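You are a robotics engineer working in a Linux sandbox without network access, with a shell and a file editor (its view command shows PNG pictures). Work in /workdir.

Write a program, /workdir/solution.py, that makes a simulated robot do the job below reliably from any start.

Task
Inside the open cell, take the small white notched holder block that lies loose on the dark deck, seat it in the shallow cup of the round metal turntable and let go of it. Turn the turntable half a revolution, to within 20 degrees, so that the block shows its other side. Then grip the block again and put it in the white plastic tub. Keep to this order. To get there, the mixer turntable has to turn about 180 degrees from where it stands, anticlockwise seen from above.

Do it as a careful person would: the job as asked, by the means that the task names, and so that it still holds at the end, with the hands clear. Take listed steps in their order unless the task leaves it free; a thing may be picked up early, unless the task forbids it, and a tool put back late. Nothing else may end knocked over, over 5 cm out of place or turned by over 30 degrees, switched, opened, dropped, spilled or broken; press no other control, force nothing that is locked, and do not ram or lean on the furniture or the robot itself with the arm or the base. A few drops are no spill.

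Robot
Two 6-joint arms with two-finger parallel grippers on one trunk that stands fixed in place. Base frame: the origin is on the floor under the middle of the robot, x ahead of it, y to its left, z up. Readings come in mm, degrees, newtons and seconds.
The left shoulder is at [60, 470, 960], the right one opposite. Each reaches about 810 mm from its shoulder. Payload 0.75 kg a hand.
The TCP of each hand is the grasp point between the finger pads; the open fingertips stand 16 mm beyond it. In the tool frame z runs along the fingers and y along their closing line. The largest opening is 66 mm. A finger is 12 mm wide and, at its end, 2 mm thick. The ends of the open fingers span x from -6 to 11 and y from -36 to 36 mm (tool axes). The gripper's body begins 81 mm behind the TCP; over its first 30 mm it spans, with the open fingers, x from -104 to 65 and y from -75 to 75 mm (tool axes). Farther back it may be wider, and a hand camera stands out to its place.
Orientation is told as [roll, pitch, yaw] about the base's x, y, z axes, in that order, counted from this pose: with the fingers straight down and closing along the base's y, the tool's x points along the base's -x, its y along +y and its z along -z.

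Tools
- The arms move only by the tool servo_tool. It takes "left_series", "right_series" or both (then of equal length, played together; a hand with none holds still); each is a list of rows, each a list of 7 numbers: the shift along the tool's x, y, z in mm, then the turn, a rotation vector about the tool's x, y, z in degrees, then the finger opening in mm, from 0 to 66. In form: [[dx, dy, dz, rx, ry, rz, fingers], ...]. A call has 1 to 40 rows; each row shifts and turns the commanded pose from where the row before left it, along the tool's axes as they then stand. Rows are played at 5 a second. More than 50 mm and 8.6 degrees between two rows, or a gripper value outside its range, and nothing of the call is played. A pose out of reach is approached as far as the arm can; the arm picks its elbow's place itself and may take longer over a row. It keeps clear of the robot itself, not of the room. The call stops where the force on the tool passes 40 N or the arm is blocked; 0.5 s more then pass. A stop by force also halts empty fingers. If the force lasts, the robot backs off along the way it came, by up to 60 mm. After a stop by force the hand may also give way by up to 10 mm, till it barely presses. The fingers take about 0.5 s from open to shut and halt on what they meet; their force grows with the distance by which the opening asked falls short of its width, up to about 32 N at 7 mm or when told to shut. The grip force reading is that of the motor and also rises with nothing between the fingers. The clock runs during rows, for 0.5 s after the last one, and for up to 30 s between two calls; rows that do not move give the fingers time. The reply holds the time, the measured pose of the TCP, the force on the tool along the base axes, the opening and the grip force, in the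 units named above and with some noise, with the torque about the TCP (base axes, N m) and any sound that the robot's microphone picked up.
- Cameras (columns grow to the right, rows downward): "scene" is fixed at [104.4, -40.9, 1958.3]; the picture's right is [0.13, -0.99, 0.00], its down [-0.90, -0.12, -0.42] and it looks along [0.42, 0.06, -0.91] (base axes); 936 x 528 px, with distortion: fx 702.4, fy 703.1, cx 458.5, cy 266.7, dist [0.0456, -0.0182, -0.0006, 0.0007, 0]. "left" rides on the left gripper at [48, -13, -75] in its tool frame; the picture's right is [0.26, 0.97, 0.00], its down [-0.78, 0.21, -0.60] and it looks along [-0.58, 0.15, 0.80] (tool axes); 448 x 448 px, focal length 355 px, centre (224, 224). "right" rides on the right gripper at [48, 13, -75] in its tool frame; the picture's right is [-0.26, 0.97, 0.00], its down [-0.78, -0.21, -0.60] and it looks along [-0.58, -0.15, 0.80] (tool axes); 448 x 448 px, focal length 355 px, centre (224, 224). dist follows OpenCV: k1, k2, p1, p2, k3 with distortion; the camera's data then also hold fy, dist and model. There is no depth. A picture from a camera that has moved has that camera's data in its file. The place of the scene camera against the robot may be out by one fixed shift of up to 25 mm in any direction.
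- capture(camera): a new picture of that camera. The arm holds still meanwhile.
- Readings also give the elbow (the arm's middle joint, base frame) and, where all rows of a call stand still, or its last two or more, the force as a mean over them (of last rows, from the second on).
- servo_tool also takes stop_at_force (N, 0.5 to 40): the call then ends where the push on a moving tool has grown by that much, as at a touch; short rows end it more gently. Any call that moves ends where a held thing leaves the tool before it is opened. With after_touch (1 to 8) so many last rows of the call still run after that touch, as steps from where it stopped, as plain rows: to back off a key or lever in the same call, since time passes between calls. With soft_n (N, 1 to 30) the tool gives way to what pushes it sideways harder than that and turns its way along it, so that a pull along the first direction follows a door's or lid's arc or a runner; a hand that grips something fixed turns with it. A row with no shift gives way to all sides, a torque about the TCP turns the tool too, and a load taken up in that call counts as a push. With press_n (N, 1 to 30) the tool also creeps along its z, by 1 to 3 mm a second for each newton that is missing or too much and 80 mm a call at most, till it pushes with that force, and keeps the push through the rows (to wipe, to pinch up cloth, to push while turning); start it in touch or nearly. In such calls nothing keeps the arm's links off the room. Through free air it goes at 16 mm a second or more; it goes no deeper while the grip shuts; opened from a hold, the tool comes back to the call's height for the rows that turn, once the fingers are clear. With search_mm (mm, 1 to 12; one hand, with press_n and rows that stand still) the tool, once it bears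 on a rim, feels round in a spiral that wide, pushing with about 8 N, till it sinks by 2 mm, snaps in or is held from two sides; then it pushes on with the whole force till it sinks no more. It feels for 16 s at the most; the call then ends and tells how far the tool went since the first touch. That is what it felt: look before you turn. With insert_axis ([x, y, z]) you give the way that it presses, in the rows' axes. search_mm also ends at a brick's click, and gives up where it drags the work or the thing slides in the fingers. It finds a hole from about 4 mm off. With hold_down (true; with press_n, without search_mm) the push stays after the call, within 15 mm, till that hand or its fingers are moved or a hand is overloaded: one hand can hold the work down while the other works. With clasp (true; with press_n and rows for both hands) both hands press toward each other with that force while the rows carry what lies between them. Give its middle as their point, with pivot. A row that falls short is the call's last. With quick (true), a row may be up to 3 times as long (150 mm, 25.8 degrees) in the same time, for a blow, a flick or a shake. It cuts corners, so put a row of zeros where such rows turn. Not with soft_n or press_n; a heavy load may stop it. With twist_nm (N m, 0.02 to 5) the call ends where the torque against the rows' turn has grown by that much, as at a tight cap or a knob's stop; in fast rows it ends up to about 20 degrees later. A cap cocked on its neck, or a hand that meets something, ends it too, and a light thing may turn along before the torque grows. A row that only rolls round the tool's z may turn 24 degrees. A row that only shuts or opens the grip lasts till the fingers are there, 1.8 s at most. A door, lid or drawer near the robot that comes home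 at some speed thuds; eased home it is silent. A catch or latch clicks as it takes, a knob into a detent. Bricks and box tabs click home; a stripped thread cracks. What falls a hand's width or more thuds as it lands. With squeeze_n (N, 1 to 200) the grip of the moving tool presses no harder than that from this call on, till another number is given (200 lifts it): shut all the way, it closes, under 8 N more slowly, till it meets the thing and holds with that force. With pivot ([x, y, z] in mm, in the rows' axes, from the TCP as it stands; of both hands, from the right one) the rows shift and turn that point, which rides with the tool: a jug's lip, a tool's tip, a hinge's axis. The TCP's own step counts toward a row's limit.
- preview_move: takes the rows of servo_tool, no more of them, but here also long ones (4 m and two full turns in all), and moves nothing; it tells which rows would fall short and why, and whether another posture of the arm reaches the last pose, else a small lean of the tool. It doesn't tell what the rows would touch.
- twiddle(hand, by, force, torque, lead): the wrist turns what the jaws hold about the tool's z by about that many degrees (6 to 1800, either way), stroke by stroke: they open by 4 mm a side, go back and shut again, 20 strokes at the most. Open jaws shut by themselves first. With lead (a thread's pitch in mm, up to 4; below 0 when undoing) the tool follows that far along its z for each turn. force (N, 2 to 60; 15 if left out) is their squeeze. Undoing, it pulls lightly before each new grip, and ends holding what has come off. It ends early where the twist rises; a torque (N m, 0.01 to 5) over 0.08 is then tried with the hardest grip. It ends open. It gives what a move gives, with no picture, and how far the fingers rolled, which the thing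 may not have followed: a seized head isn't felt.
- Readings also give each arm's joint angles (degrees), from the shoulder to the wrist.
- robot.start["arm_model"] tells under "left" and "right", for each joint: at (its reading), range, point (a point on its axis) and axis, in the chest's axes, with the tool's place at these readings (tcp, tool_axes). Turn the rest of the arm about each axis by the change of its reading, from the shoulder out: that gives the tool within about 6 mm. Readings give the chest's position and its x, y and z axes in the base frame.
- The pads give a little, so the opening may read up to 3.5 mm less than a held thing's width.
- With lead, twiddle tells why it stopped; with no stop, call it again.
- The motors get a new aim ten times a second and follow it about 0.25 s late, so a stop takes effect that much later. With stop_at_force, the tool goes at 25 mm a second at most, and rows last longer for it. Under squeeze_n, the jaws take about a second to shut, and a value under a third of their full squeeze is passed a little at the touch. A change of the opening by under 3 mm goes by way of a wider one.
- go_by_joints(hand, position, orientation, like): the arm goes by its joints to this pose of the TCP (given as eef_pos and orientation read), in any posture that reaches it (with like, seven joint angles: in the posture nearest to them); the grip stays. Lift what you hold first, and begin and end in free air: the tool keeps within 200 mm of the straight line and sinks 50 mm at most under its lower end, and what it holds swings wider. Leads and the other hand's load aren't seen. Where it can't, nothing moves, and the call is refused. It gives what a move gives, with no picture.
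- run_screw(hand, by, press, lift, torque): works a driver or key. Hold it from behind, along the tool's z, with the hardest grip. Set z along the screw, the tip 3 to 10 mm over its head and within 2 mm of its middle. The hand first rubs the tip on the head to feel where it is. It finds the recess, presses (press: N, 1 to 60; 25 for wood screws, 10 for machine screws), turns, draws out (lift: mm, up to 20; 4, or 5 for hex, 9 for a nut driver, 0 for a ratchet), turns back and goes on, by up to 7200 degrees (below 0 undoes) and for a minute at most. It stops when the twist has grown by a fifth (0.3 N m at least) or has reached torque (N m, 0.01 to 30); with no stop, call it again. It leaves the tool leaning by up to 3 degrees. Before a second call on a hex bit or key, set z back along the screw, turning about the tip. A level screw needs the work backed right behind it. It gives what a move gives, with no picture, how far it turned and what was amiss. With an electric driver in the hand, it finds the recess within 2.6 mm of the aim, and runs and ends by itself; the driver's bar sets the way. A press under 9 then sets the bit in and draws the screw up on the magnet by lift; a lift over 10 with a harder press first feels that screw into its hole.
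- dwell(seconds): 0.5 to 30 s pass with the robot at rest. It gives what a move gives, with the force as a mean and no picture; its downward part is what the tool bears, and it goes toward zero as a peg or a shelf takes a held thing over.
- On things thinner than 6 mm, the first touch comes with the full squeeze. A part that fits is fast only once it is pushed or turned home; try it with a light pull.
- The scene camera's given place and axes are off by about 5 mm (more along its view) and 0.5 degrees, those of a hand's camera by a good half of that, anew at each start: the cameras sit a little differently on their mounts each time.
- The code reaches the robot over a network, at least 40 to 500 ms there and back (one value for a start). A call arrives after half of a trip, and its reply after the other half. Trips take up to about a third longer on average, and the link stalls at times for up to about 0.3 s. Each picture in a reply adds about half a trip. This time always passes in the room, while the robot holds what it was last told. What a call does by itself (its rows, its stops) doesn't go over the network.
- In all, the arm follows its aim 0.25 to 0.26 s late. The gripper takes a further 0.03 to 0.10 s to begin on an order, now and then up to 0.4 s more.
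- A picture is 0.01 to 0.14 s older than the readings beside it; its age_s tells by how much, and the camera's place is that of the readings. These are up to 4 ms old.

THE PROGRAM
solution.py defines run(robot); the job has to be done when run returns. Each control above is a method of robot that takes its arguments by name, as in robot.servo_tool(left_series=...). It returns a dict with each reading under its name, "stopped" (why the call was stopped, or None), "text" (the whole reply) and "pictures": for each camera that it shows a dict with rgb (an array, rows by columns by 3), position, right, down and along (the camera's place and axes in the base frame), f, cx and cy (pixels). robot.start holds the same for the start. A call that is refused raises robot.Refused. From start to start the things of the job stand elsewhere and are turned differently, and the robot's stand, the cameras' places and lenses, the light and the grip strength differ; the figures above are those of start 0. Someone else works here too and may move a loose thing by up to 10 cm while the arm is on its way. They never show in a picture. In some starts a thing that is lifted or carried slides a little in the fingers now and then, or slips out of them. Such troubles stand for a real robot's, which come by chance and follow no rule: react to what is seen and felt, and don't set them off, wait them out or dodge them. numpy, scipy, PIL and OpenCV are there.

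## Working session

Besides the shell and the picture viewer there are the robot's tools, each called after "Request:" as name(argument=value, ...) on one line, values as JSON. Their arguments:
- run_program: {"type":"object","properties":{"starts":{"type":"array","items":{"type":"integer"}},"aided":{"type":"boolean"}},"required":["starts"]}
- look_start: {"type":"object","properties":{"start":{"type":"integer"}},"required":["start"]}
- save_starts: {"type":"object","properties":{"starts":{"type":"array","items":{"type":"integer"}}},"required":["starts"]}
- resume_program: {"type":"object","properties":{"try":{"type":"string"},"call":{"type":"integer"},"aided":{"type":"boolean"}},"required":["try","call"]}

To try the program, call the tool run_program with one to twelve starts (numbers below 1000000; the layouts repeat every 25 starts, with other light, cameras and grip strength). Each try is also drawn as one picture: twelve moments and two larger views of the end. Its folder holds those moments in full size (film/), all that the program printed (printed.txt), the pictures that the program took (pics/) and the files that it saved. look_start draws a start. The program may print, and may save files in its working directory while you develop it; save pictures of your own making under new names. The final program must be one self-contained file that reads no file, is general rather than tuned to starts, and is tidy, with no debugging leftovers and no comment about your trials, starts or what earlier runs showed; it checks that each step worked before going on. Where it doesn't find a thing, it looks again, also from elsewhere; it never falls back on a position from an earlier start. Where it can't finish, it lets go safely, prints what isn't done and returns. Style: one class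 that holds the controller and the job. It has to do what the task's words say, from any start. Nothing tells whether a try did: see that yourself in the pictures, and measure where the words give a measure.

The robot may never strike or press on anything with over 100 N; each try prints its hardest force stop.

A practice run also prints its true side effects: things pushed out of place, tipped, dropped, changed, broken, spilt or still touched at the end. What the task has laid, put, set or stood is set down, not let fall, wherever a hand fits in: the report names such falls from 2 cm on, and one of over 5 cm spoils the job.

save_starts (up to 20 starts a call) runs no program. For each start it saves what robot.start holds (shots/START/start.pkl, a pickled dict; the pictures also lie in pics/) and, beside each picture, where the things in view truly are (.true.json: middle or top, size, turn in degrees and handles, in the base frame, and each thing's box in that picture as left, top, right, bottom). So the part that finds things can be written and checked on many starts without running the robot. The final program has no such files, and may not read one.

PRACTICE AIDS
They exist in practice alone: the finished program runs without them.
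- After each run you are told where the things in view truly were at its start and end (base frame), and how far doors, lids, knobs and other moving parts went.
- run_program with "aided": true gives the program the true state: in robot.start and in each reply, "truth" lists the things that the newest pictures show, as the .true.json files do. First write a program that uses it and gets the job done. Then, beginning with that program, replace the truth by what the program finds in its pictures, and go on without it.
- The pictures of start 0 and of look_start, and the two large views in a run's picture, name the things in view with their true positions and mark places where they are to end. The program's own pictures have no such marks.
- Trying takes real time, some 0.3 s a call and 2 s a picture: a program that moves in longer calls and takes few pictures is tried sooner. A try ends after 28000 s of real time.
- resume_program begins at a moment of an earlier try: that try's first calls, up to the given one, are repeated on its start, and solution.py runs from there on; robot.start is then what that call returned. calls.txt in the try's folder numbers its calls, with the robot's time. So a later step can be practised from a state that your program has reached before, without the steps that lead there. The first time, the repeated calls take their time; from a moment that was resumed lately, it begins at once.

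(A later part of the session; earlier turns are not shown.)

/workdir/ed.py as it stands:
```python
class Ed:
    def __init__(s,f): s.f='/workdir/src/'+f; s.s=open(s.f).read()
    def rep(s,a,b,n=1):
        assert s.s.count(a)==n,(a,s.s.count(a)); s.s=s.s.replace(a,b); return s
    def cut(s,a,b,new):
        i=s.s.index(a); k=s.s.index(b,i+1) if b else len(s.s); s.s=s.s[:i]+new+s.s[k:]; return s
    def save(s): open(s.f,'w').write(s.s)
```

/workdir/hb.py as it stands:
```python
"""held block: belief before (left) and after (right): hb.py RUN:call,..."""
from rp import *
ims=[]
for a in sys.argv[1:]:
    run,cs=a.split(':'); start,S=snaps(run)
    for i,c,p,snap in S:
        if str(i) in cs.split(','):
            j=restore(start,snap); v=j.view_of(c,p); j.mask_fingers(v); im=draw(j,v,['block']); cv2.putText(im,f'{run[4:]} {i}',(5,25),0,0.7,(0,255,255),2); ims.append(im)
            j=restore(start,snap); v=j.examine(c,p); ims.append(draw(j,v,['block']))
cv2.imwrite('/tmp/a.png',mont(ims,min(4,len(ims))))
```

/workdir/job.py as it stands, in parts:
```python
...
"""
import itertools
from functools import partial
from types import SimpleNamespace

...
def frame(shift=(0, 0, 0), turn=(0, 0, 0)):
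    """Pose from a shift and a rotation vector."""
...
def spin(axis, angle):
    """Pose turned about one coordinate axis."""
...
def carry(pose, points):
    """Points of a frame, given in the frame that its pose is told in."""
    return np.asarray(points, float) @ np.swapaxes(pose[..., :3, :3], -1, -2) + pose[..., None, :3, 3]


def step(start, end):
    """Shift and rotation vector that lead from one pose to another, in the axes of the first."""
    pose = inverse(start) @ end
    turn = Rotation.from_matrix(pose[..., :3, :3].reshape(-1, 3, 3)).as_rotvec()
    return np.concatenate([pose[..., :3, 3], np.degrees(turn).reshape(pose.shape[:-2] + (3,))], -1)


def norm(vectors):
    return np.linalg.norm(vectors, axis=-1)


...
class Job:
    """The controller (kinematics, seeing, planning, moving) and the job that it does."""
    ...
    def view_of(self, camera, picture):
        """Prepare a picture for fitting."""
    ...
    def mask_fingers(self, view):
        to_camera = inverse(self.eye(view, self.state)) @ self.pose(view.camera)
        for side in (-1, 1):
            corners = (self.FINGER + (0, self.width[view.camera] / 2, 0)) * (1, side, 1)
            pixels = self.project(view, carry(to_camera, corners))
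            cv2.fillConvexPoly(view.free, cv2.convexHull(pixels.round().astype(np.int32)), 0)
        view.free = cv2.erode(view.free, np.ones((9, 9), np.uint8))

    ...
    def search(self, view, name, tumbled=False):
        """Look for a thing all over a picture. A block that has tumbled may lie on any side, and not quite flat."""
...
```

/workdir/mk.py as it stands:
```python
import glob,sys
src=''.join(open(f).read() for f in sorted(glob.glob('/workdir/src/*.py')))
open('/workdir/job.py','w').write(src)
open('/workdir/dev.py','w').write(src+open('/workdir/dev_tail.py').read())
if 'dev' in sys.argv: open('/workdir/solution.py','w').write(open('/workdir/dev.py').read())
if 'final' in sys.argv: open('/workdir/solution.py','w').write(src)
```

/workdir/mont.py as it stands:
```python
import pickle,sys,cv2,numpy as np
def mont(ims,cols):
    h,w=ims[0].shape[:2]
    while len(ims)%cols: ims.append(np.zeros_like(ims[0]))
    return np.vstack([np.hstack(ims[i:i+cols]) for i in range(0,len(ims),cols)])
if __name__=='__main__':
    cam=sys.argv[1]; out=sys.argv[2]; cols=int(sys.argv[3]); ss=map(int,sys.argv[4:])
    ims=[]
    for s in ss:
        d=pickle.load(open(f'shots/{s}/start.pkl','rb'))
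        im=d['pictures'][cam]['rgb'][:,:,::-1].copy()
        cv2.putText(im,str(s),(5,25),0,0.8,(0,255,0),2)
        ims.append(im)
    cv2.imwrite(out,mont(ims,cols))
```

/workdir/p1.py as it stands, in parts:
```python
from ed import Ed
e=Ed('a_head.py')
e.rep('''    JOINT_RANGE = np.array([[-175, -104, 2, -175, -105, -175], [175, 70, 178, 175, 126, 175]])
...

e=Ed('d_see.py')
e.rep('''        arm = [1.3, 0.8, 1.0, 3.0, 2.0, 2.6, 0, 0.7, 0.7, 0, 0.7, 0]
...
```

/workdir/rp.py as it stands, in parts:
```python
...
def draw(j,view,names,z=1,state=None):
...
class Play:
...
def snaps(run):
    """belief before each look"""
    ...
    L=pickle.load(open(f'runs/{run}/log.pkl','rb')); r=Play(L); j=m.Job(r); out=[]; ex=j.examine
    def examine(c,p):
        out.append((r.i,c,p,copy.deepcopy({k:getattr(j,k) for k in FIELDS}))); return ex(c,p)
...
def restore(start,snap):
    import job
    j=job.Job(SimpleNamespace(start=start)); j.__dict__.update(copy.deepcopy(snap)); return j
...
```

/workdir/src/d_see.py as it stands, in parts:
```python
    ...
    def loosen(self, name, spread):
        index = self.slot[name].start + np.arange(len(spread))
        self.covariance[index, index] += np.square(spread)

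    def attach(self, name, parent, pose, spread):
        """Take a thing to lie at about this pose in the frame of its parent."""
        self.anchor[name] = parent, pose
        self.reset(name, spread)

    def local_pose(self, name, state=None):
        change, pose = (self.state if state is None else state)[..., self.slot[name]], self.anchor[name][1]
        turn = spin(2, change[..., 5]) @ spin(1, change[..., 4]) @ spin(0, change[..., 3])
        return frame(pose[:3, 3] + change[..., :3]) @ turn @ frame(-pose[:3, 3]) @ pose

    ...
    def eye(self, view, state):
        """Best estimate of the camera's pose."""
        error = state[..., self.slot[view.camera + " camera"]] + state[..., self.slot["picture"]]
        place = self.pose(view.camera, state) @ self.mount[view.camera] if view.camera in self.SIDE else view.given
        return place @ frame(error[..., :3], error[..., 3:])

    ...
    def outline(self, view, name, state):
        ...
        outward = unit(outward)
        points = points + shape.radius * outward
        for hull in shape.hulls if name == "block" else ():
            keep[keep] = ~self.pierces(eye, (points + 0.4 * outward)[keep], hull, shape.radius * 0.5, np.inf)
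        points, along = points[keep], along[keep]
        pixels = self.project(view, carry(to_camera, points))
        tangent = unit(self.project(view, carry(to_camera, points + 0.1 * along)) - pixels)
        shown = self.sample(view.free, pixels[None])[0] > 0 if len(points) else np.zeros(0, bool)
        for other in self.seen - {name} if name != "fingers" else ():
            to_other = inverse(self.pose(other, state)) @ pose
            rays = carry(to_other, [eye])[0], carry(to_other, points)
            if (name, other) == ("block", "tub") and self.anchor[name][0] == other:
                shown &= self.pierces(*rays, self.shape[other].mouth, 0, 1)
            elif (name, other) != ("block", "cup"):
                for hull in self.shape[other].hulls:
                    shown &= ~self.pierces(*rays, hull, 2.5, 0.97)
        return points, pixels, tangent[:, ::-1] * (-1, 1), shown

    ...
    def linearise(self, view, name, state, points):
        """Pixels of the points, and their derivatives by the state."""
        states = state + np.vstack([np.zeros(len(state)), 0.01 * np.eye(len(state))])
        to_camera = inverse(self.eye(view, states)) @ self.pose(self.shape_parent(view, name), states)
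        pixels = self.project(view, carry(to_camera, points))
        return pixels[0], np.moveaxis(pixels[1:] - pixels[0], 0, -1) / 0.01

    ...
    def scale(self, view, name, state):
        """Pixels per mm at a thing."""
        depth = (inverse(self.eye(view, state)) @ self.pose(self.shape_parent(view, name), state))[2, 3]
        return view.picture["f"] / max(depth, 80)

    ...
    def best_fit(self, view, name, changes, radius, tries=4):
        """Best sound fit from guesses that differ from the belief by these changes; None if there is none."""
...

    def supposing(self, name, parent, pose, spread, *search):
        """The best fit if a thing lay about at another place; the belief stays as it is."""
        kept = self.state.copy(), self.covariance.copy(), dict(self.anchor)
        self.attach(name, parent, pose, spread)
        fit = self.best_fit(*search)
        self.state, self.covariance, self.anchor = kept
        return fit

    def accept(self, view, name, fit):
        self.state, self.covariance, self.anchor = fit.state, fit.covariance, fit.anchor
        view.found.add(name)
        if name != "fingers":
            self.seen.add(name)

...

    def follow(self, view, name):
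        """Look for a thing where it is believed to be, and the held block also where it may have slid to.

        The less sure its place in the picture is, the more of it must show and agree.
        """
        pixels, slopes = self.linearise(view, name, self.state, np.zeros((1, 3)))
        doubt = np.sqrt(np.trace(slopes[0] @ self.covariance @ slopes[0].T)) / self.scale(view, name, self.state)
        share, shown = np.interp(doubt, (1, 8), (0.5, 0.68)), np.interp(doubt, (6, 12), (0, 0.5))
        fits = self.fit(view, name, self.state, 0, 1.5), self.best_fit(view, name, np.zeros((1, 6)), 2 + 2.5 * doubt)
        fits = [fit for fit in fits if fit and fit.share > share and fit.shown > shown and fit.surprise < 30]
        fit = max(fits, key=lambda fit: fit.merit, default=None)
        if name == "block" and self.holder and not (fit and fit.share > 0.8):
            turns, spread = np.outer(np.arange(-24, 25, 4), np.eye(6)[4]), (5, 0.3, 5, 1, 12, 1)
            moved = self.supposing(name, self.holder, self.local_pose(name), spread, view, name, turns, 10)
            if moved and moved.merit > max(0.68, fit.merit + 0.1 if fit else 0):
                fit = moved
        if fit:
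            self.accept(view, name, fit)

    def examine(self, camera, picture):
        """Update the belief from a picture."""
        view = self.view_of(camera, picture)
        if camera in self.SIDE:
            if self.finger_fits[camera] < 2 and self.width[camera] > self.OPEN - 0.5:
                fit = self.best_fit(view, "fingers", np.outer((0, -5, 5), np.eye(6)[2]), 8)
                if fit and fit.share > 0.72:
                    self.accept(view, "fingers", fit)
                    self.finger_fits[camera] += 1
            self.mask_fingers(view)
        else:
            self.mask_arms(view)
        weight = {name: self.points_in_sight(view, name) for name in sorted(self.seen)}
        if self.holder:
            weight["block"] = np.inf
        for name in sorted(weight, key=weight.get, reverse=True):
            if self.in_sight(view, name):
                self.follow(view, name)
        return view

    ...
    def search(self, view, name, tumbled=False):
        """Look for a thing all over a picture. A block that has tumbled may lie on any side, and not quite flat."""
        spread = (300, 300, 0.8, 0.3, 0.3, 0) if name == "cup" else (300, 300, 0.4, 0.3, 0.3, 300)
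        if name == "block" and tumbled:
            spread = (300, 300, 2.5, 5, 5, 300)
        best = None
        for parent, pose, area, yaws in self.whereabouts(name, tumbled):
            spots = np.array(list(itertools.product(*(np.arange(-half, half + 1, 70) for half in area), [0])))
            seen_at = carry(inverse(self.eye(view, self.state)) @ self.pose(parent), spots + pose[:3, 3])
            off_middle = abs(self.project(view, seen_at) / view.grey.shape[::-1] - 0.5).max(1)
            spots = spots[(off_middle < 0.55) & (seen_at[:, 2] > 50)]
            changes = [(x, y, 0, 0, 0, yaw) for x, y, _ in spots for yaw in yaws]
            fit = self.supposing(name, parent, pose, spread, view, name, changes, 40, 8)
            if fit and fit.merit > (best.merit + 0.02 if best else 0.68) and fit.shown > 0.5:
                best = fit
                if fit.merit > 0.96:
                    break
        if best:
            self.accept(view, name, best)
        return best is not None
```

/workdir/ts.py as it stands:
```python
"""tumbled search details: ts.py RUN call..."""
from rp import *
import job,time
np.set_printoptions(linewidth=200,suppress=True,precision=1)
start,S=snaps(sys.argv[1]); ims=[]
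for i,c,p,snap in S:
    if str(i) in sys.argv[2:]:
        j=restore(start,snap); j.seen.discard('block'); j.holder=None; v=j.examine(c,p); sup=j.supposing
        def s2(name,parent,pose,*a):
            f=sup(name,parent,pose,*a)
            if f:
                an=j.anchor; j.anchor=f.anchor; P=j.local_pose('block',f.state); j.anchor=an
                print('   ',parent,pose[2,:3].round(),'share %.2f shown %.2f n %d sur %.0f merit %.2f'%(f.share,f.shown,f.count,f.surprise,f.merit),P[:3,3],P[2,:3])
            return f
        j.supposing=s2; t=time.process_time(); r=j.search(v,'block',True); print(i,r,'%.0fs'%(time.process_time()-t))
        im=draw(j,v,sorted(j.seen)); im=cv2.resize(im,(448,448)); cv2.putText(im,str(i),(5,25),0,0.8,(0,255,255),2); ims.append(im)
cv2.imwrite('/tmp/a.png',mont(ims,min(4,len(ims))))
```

View /tmp/a.png

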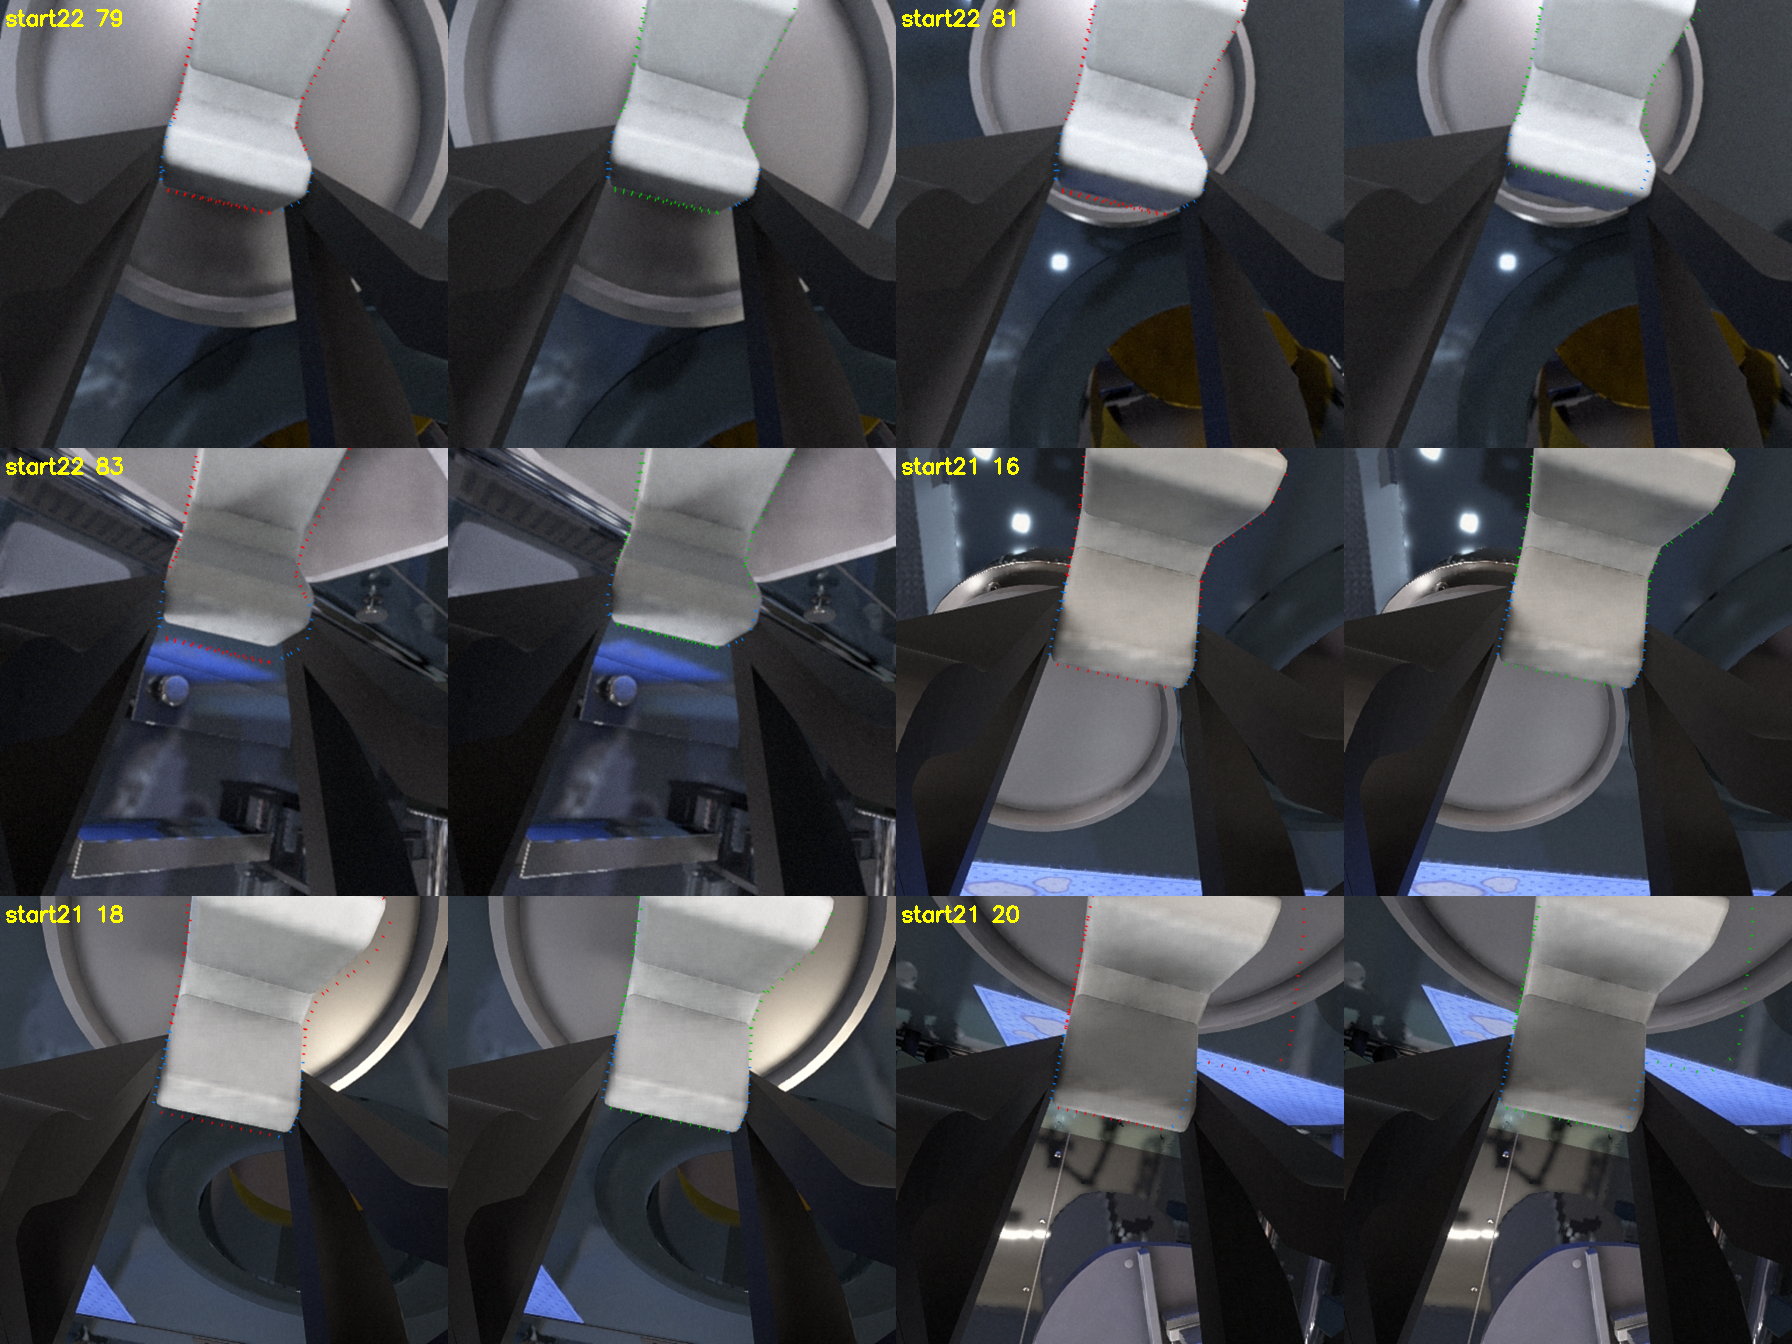

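```bash
cd /workdir; python3 - <<'E'
from ed import Ed
e=Ed('a_head.py'); e.rep('import itertools\n','import itertools\nfrom contextlib import contextmanager\n').save()
e=Ed('d_see.py')
e.cut('    def supposing(','    def accept','''    @contextmanager
    def supposing(self):
        """Changes of the belief in here are for trial only."""
        kept = self.state.copy(), self.covariance.copy(), dict(self.anchor)
        yield
        self.state, self.covariance, self.anchor = kept

''')
e.cut('    def follow(','    def examine','''    def follow(self, view, name):
        """Look for a thing where it is believed to be. The less sure that place is, the more must show and agree."""
        pixels, slopes = self.linearise(view, name, self.state, np.zeros((1, 3)))
        doubt = np.sqrt(np.trace(slopes[0] @ self.covariance @ slopes[0].T)) / self.scale(view, name, self.state)
        share, shown = np.interp(doubt, (1, 8), (0.5, 0.68)), np.interp(doubt, (6, 12), (0, 0.5))
        fits = self.fit(view, name, self.state, 0, 1.5), self.best_fit(view, name, [0], 2 + 2.5 * doubt)
        fits = [fit for fit in fits if fit and fit.share > share and fit.shown > shown and fit.surprise < 30]
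        fit = max(fits, key=lambda fit: fit.merit, default=None)
        if view.camera in self.SIDE and not (fit and fit.share > 0.7):
            other = self.second_guess(view, name)
            if other and other.merit > max(0.7, fit.merit + 0.15 if fit else 0):
                fit = other
        if fit:
            self.accept(view, name, fit)

    def second_guess(self, view, name):
        """The best fit if the block has slid a little, or if the arm is less well known than it seems."""
        changes = [0]
        with self.supposing():
            if name != "block":
                self.loosen(view.camera, 0.3 * self.JOINT_DOUBT)
            elif self.holder:
                self.loosen(name, (3, 0, 3, 0, 6, 0))
                changes = np.outer(np.arange(-16, 17, 4), np.eye(6)[4])
            else:
                self.loosen(name, (3, 3, 0.5, 0, 0, 4))
            return self.best_fit(view, name, changes, 8)

''')
e.rep('''        if self.holder:
            weight["block"] = np.inf
''','''        if "block" in weight:  # it is hard to make out against the cup or the tub, but fixed in the hand
            weight["block"] *= 100 if self.holder else 1 if self.anchor["block"][0] == "base" else 0.2
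''')
e.rep('''            fit = self.supposing(name, parent, pose, spread, view, name, changes, 40, 8)
''','''            with self.supposing():
                self.attach(name, parent, pose, spread)
                fit = self.best_fit(view, name, changes, 40, 8)
''')
e.save()
E
python3 mk.py >/dev/null
cat > th.py <<'E'
"""held block: error after examine, for right and perturbed beliefs"""
from rp import *
import job
from job import frame,spin,carry,norm
rng=np.random.default_rng(1); E0=[];E1=[]
def err(a,b): return norm(carry(a,job.Job.BLOCK_POINTS)-carry(b,job.Job.BLOCK_POINTS)).max()
for run in sys.argv[1:]:
    start,S=snaps(run); out=[]; prev=None
    for i,c,p,snap in S:
        if not snap['holder']: prev=None; continue
        if prev is None: prev=1; continue
        j=restore(start,snap); j.seen={'block'}; T=j.local_pose('block'); j.examine(c,p); e0=err(T,j.local_pose('block')); t=[]
        for k in range(2):
            j=restore(start,snap); j.seen={'block'}; a=rng.uniform(4,14)*rng.choice([-1,1]); d=rng.normal(size=3)*(1.5,0,1.5)
            P=frame(d+(3.7,0,10))@spin(1,a)@frame((-3.7,0,-10))@T; j.anchor['block']=(j.holder,P); j.state[j.slot['block']]=0
            j.examine(c,p); e=err(T,j.local_pose('block')); E1.append((err(T,P),e)); t.append('%.0f>%.0f'%E1[-1])
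        E0.append(e0); out.append(f'{i}:{e0:.0f}|'+','.join(t))
    print(run,' '.join(out))
E0=np.array(E0);E1=np.array(E1); print('unperturbed >3mm',(E0>3).sum(),'of',len(E0),' perturbed: mean before %.1f after %.1f, >4mm %d of %d, worse %d'%(*E1.mean(0),(E1[:,1]>4).sum(),len(E1),(E1[:,1]>E1[:,0]+1).sum()))
E
(python3 th.py 010_start11 010_start16 010_start15 010_start18 007_start3 009_start5 > /tmp/e1.txt &  python3 th.py 010_start19 010_start20 010_start22 010_start24 008_start23 009_start7 > /tmp/e2.txt; wait); cat /tmp/e1.txt /tmp/e2.txt
```

```text
010_start11 25:0|8>7,7>7 28:0|5>4,8>0 30:0|4>4,16>0 32:0|8>0,12>0 80:0|10>0,9>0 83:0|7>7,11>0 85:0|4>3,8>0 108:0|10>10,12>0 111:0|8>0,11>0 113:0|9>1,6>5
010_start16 16:0|4>4,4>3 18:0|10>10,4>5 20:0|6>6,9>9 67:0|8>0,8>1 69:0|6>0,13>1 71:0|11>9,9>8
010_start15 16:0|10>10,10>0 18:0|4>4,11>11 20:0|9>0,8>0 71:0|10>16,7>6 93:1|10>10,13>3 95:4|11>4,9>4 97:0|6>2,15>2
010_start18 16:0|12>0,10>0 19:0|7>1,4>4 21:0|6>0,10>0 72:0|14>14,7>6 75:0|5>9,11>0 77:0|9>9,6>6 100:0|9>0,13>0 102:0|8>1,9>1 104:0|5>4,12>0
007_start3 23:0|6>5,13>0 26:0|4>4,7>7 28:0|4>4,9>0 80:2|3>2,5>2 82:0|3>3,12>1 83:0|9>0,6>6 85:0|7>0,5>5 86:0|6>6,5>0 88:0|13>0,6>0 89:0|9>0,11>2 91:0|12>2,6>2 92:0|9>9,7>2 94:0|8>3,11>2 95:0|9>9,5>3 97:0|12>2,7>2 98:0|5>2,8>8 100:0|8>3,5>5 101:0|12>12,7>2 103:0|11>2,4>4 104:0|9>9,12>2 106:0|6>6,14>14 107:0|11>11,12>3 109:0|7>4,11>4 110:0|10>0,10>0 112:0|12>1,12>1 113:0|14>1,11>1 114:0|6>5,8>1 116:0|8>1,13>1 117:0|10>1,6>6 119:0|8>8,8>0 120:0|4>4,10>0 122:0|8>1,6>1 124:0|7>7,12>12
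009_start5 17:0|13>0,5>4 20:0|5>5,11>11 22:0|5>5,12>0 83:0|10>1,13>1 85:0|10>1,10>1 87:0|11>1,4>3 89:0|9>9,9>9
unperturbed >3mm 1 of 72  perturbed: mean before 8.6 after 3.6, >4mm 52 of 144, worse 2
010_start19 16:0|10>0,8>7 18:0|4>0,7>0 20:0|7>0,15>0 70:0|8>8,11>10 72:0|11>1,10>0 74:0|8>0,12>0
010_start20 17:0|4>3,8>7 20:0|10>0,12>0 22:0|8>0,10>0 70:0|9>1,6>5 73:0|4>4,4>3 75:0|10>1,5>6 77:0|6>6,9>1 79:0|12>1,5>1 81:0|6>6,13>1 83:0|9>9,9>0 108:0|11>0,14>0 110:0|7>7,12>0 112:0|10>10,8>10
010_start22 24:0|10>0,6>6 26:0|9>9,12>12 28:0|12>12,8>9 81:0|5>5,14>14 83:0|11>11,11>11 85:0|8>1,5>4
010_start24 16:0|6>5,10>0 19:0|13>1,7>1 21:0|5>4,11>0 69:0|9>6,6>6 72:0|9>1,12>1 74:0|9>1,8>1
008_start23 20:7|4>7,12>12 22:1|5>5,12>4 24:1|4>4,9>2 110:1|4>4,8>8 113:1|4>4,6>6 115:0|4>4,12>3 154:0|12>22,9>0 156:1|9>9,6>7 158:0|7>7,5>5 160:0|14>14,8>3 162:0|8>8,15>15 164:0|15>4,10>5
009_start7 16:0|9>0,7>6 19:0|8>0,11>0 21:0|10>0,5>5 71:0|12>3,7>3 74:0|5>0,7>4 76:0|8>0,4>4 100:0|9>1,6>1 102:0|12>2,4>4 104:0|4>4,11>2
unperturbed >3mm 1 of 52  perturbed: mean before 8.6 after 4.1, >4mm 48 of 104, worse 3
```

```bash
cd /workdir; python3 - <<'E'
from ed import Ed
e=Ed('d_see.py')
e.rep("not (fit and fit.share > 0.7):","not (fit and fit.share > 0.88):")
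e.rep("fit.merit + 0.15 if fit else 0","fit.merit + 0.1 if fit else 0")
e.save()
E
python3 mk.py >/dev/null
(python3 th.py 010_start11 010_start16 010_start15 010_start18 007_start3 009_start5 > /tmp/e1.txt &  python3 th.py 010_start19 010_start20 010_start22 010_start24 008_start23 009_start7 > /tmp/e2.txt; wait); cat /tmp/e1.txt /tmp/e2.txt | grep -o "^0.._start[0-9]*\| [0-9]*:[2-9]|\| [0-9]*:[1-9][0-9]|\|^unp.*" | tr '\n' ' '
```

```text
010_start11 010_start16 010_start15  93:3|  95:4| 010_start18 007_start3  80:2|  101:3|  106:3|  107:3|  109:4| 009_start5 unperturbed >3mm 2 of 72  perturbed: mean before 8.6 after 2.5, >4mm 29 of 144, worse 2 010_start19 010_start20 010_start22  81:14| 010_start24 008_start23  20:7|  22:4|  164:5| 009_start7 unperturbed >3mm 4 of 52  perturbed: mean before 8.6 after 3.4, >4mm 35 of 104, worse 3 
```

```bash
cd /workdir; cat > /tmp/q.py <<'E'
import sys; sys.path.insert(0,'/workdir')
from rp import *
import job
for a in sys.argv[1:]:
    run,cs=a.split(':'); start,S=snaps(run)
    for i,c,p,snap in S:
        if str(i) in cs.split(','):
            j=restore(start,snap); v=j.view_of(c,p); j.mask_fingers(v); b=j.local_pose('block')
            for f in (j.fit(v,'block',j.state,0,1.5), j.second_guess(v,'block')):
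                if f: print(run,i,'share %.2f n %d sur %.1f merit %.2f'%(f.share,f.count,f.surprise,f.merit),job.step(b,j.local_pose('block',f.state)).round(1))
                else: print(run,i,None)
E
python3 /tmp/q.py 010_start22:81,83 008_start23:20,22,164 010_start15:93,95 010_start21:18 007_start3:101,106; python3 hb.py 008_start23:20,22,164 010_start15:93,95 007_start3:106
```

```text
010_start22 81 share 0.63 n 44 sur 2.1 merit 0.58 [-0.   0.   0.2  0.   0.4 -0.1]
010_start22 81 share 0.80 n 56 sur 12.3 merit 0.71 [-4.4 -0.   1.3 -0.  18.7 -0.2]
010_start22 83 share 0.49 n 34 sur 2.8 merit 0.45 [ 0.1 -0.   0.  -0.2  0.  -0. ]
010_start22 83 share 0.71 n 49 sur 3.3 merit 0.66 [-4.2 -0.1  0.3  0.   2.6  0. ]
008_start23 20 share 0.64 n 47 sur 5.0 merit 0.58 [-0.5 -0.  -0.1  0.2 -0.2  0.2]
008_start23 20 share 0.89 n 56 sur 2.6 merit 0.82 [ 0.6  0.  -2.9 -0.1  7.  -0.1]
008_start23 22 share 0.83 n 52 sur 11.4 merit 0.74 [ 0.   0.  -0.8 -0.1  0.5  0. ]
008_start23 22 share 0.95 n 58 sur 1.1 merit 0.88 [ 0.4 -0.  -1.9  0.1  3.5 -0.1]
008_start23 164 share 0.67 n 12 sur 13.8 merit 0.47 [-0.2 -0.  -0.  -0.   0.1  0. ]
008_start23 164 None
010_start15 93 share 0.78 n 56 sur 14.5 merit 0.70 [ 0.7 -0.1  0.4 -0.   0.2 -0.1]
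010_start15 93 share 0.85 n 61 sur 1.8 merit 0.81 [ 2.3 -0.1  0.7  0.1  0.5 -0.1]
010_start15 95 share 0.58 n 43 sur 17.5 merit 0.50 [ 0.5  0.1  0.2 -0.1  0.   0.1]
010_start15 95 share 0.80 n 59 sur 2.8 merit 0.76 [ 2.8  0.2  1.7 -0.2  0.9 -0. ]
010_start21 18 share 0.64 n 34 sur 15.0 merit 0.53 [-0.   0.  -0.4 -0.  -0.  -0.1]
010_start21 18 share 0.80 n 43 sur 1.2 merit 0.71 [ 0.2  0.  -2.4 -0.  -4.1 -0. ]
007_start3 101 share 0.73 n 36 sur 3.2 merit 0.64 [ 0.   0.  -0.1 -0.   0.1 -0. ]
007_start3 101 share 0.92 n 44 sur 1.6 merit 0.81 [ 0.2 -0.  -1.1 -0.   2.7 -0.1]
007_start3 106 share 0.78 n 38 sur 3.2 merit 0.68 [ 0.   0.  -0.1 -0.   0.1 -0. ]
007_start3 106 share 0.94 n 45 sur 1.6 merit 0.83 [ 0.1 -0.  -1.1 -0.   2.7 -0.1]
```

View /tmp/a.png

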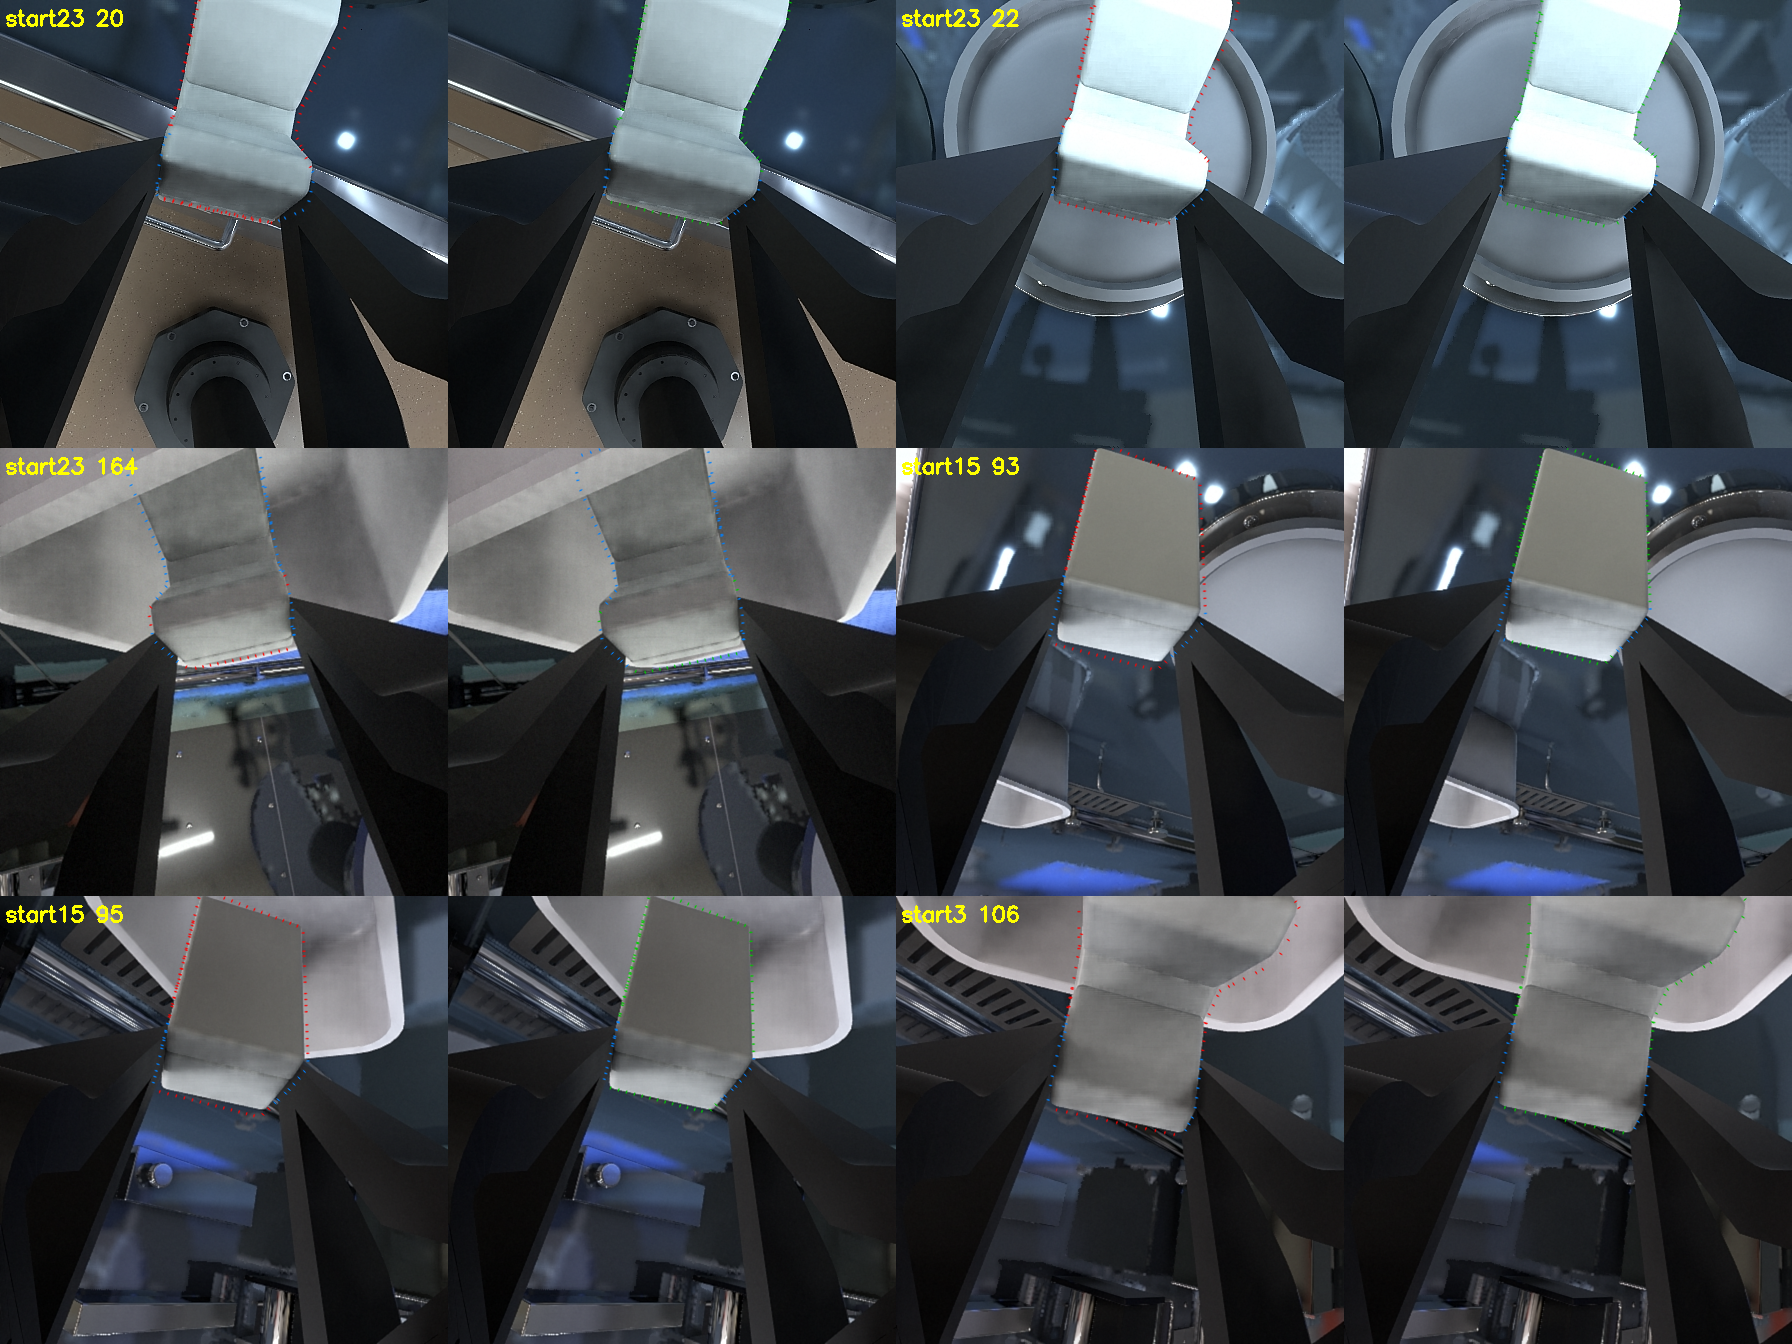

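```bash
cd /workdir; python3 - <<'E'
from ed import Ed
e=Ed('d_see.py')
e.rep("if other and other.merit > max(0.7,","if other and other.surprise < 10 and other.merit > max(0.68,")
e.rep('''        for other in self.seen - {name} if name != "fingers" else ():
''','''        in_hand = name == "fingers" or self.anchor[name][0] in self.SIDE
        for other in () if in_hand else self.seen - {name}:
''')
e.save()
E
python3 mk.py >/dev/null; python3 ts.py 010_start11 11 15; python3 ts.py 010_start15 76 80 81 83
```

```text
Traceback (most recent call last):
  File "/workdir/ts.py", line 15, in <module>
    j.supposing=s2; t=time.process_time(); r=j.search(v,'block',True); print(i,r,'%.0fs'%(time.process_time()-t))
                                             ~~~~~~~~^^^^^^^^^^^^^^^^
  File "/workdir/job.py", line 594, in search
    with self.supposing():
         ~~~~~~~~~~~~~~^^
TypeError: s2() missing 3 required positional arguments: 'name', 'parent', and 'pose'
Traceback (most recent call last):
  File "/workdir/ts.py", line 15, in <module>
    j.supposing=s2; t=time.process_time(); r=j.search(v,'block',True); print(i,r,'%.0fs'%(time.process_time()-t))
                                             ~~~~~~~~^^^^^^^^^^^^^^^^
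  File "/workdir/job.py", line 594, in search
    with self.supposing():
         ~~~~~~~~~~~~~~^^
TypeError: s2() missing 3 required positional arguments: 'name', 'parent', and 'pose'
```

```bash
cd /workdir; cat > ts.py <<'E'
"""tumbled search details: ts.py [-v] RUN:call,..."""
from rp import *
import job,time
np.set_printoptions(linewidth=200,suppress=True,precision=1)
ims=[]; V='-v' in sys.argv
for a in [a for a in sys.argv[1:] if a!='-v']:
  run,cs=a.split(':'); start,S=snaps(run)
  for i,c,p,snap in S:
    if str(i) in cs.split(','):
        j=restore(start,snap); j.seen.discard('block'); j.holder=None; v=j.examine(c,p); bf=j.best_fit; out=[]
        def s2(*a):
            f=bf(*a)
            if f:
                P=j.local_pose('block',f.state); out.append((f.merit,'%s %s sh %.2f/%.2f n%d sur %.0f m %.2f %s'%(j.anchor['block'][0],P[2,:3].round(),f.share,f.shown,f.count,f.surprise,f.merit,P[:3,3].round())))
            return f
        j.best_fit=s2; t=time.process_time(); r=j.search(v,'block',True); out.sort(reverse=True)
        print(run,i,r and j.anchor['block'][0],'%.0fs'%(time.process_time()-t),' || '.join(o[1] for o in out[:9 if V else 2]))
        im=draw(j,v,sorted(j.seen)); im=cv2.resize(im,(448,448)); cv2.putText(im,str(i),(5,25),0,0.8,(0,255,255),2); ims.append(im)
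cv2.imwrite('/tmp/a.png',mont(ims,min(4,len(ims))))
E
python3 ts.py 010_start11:11,15 010_start15:76,80,81,83 010_start22:14,92
```

```text
010_start11 11 base 12s base [-0.  0.  1.] sh 0.96/0.97 n109 sur 4 m 0.94 [466. 483. 919.] || base [ 0. -0. -1.] sh 0.84/0.99 n92 sur 20 m 0.78 [470. 485. 907.]
010_start11 15 base 20s base [-0.  0.  1.] sh 0.91/1.00 n81 sur 2 m 0.91 [468. 483. 916.] || base [-0.  0. -1.] sh 0.73/1.00 n73 sur 5 m 0.71 [465. 482. 916.]
010_start15 76 base 25s base [ 0.  1. -0.] sh 0.72/1.00 n58 sur 2 m 0.72 [630.  38. 915.] || base [-0.  0.  1.] sh 0.70/0.96 n74 sur 1 m 0.70 [631.  37. 915.]
010_start15 80 False 14s 
010_start15 81 base 21s base [-1.  0. -0.] sh 1.00/1.00 n89 sur 1 m 1.00 [419. 202. 928.] || tub [-0.  0.  1.] sh 0.74/0.42 n28 sur 1 m 0.64 [-10. -31.  20.]
010_start15 83 base 7s base [-1.  0. -0.] sh 1.00/1.00 n66 sur 1 m 1.00 [420. 202. 928.]
010_start22 14 base 2s base [-0. -0.  1.] sh 0.99/1.00 n104 sur 1 m 0.99 [368. 355. 916.]
010_start22 92 tub 52s tub [-1. -0. -0.] sh 0.88/0.75 n67 sur 2 m 0.84 [-13.   6.  33.] || tub [-0.  0. -1.] sh 0.89/0.60 n65 sur 1 m 0.82 [-10.   3.  20.]
```

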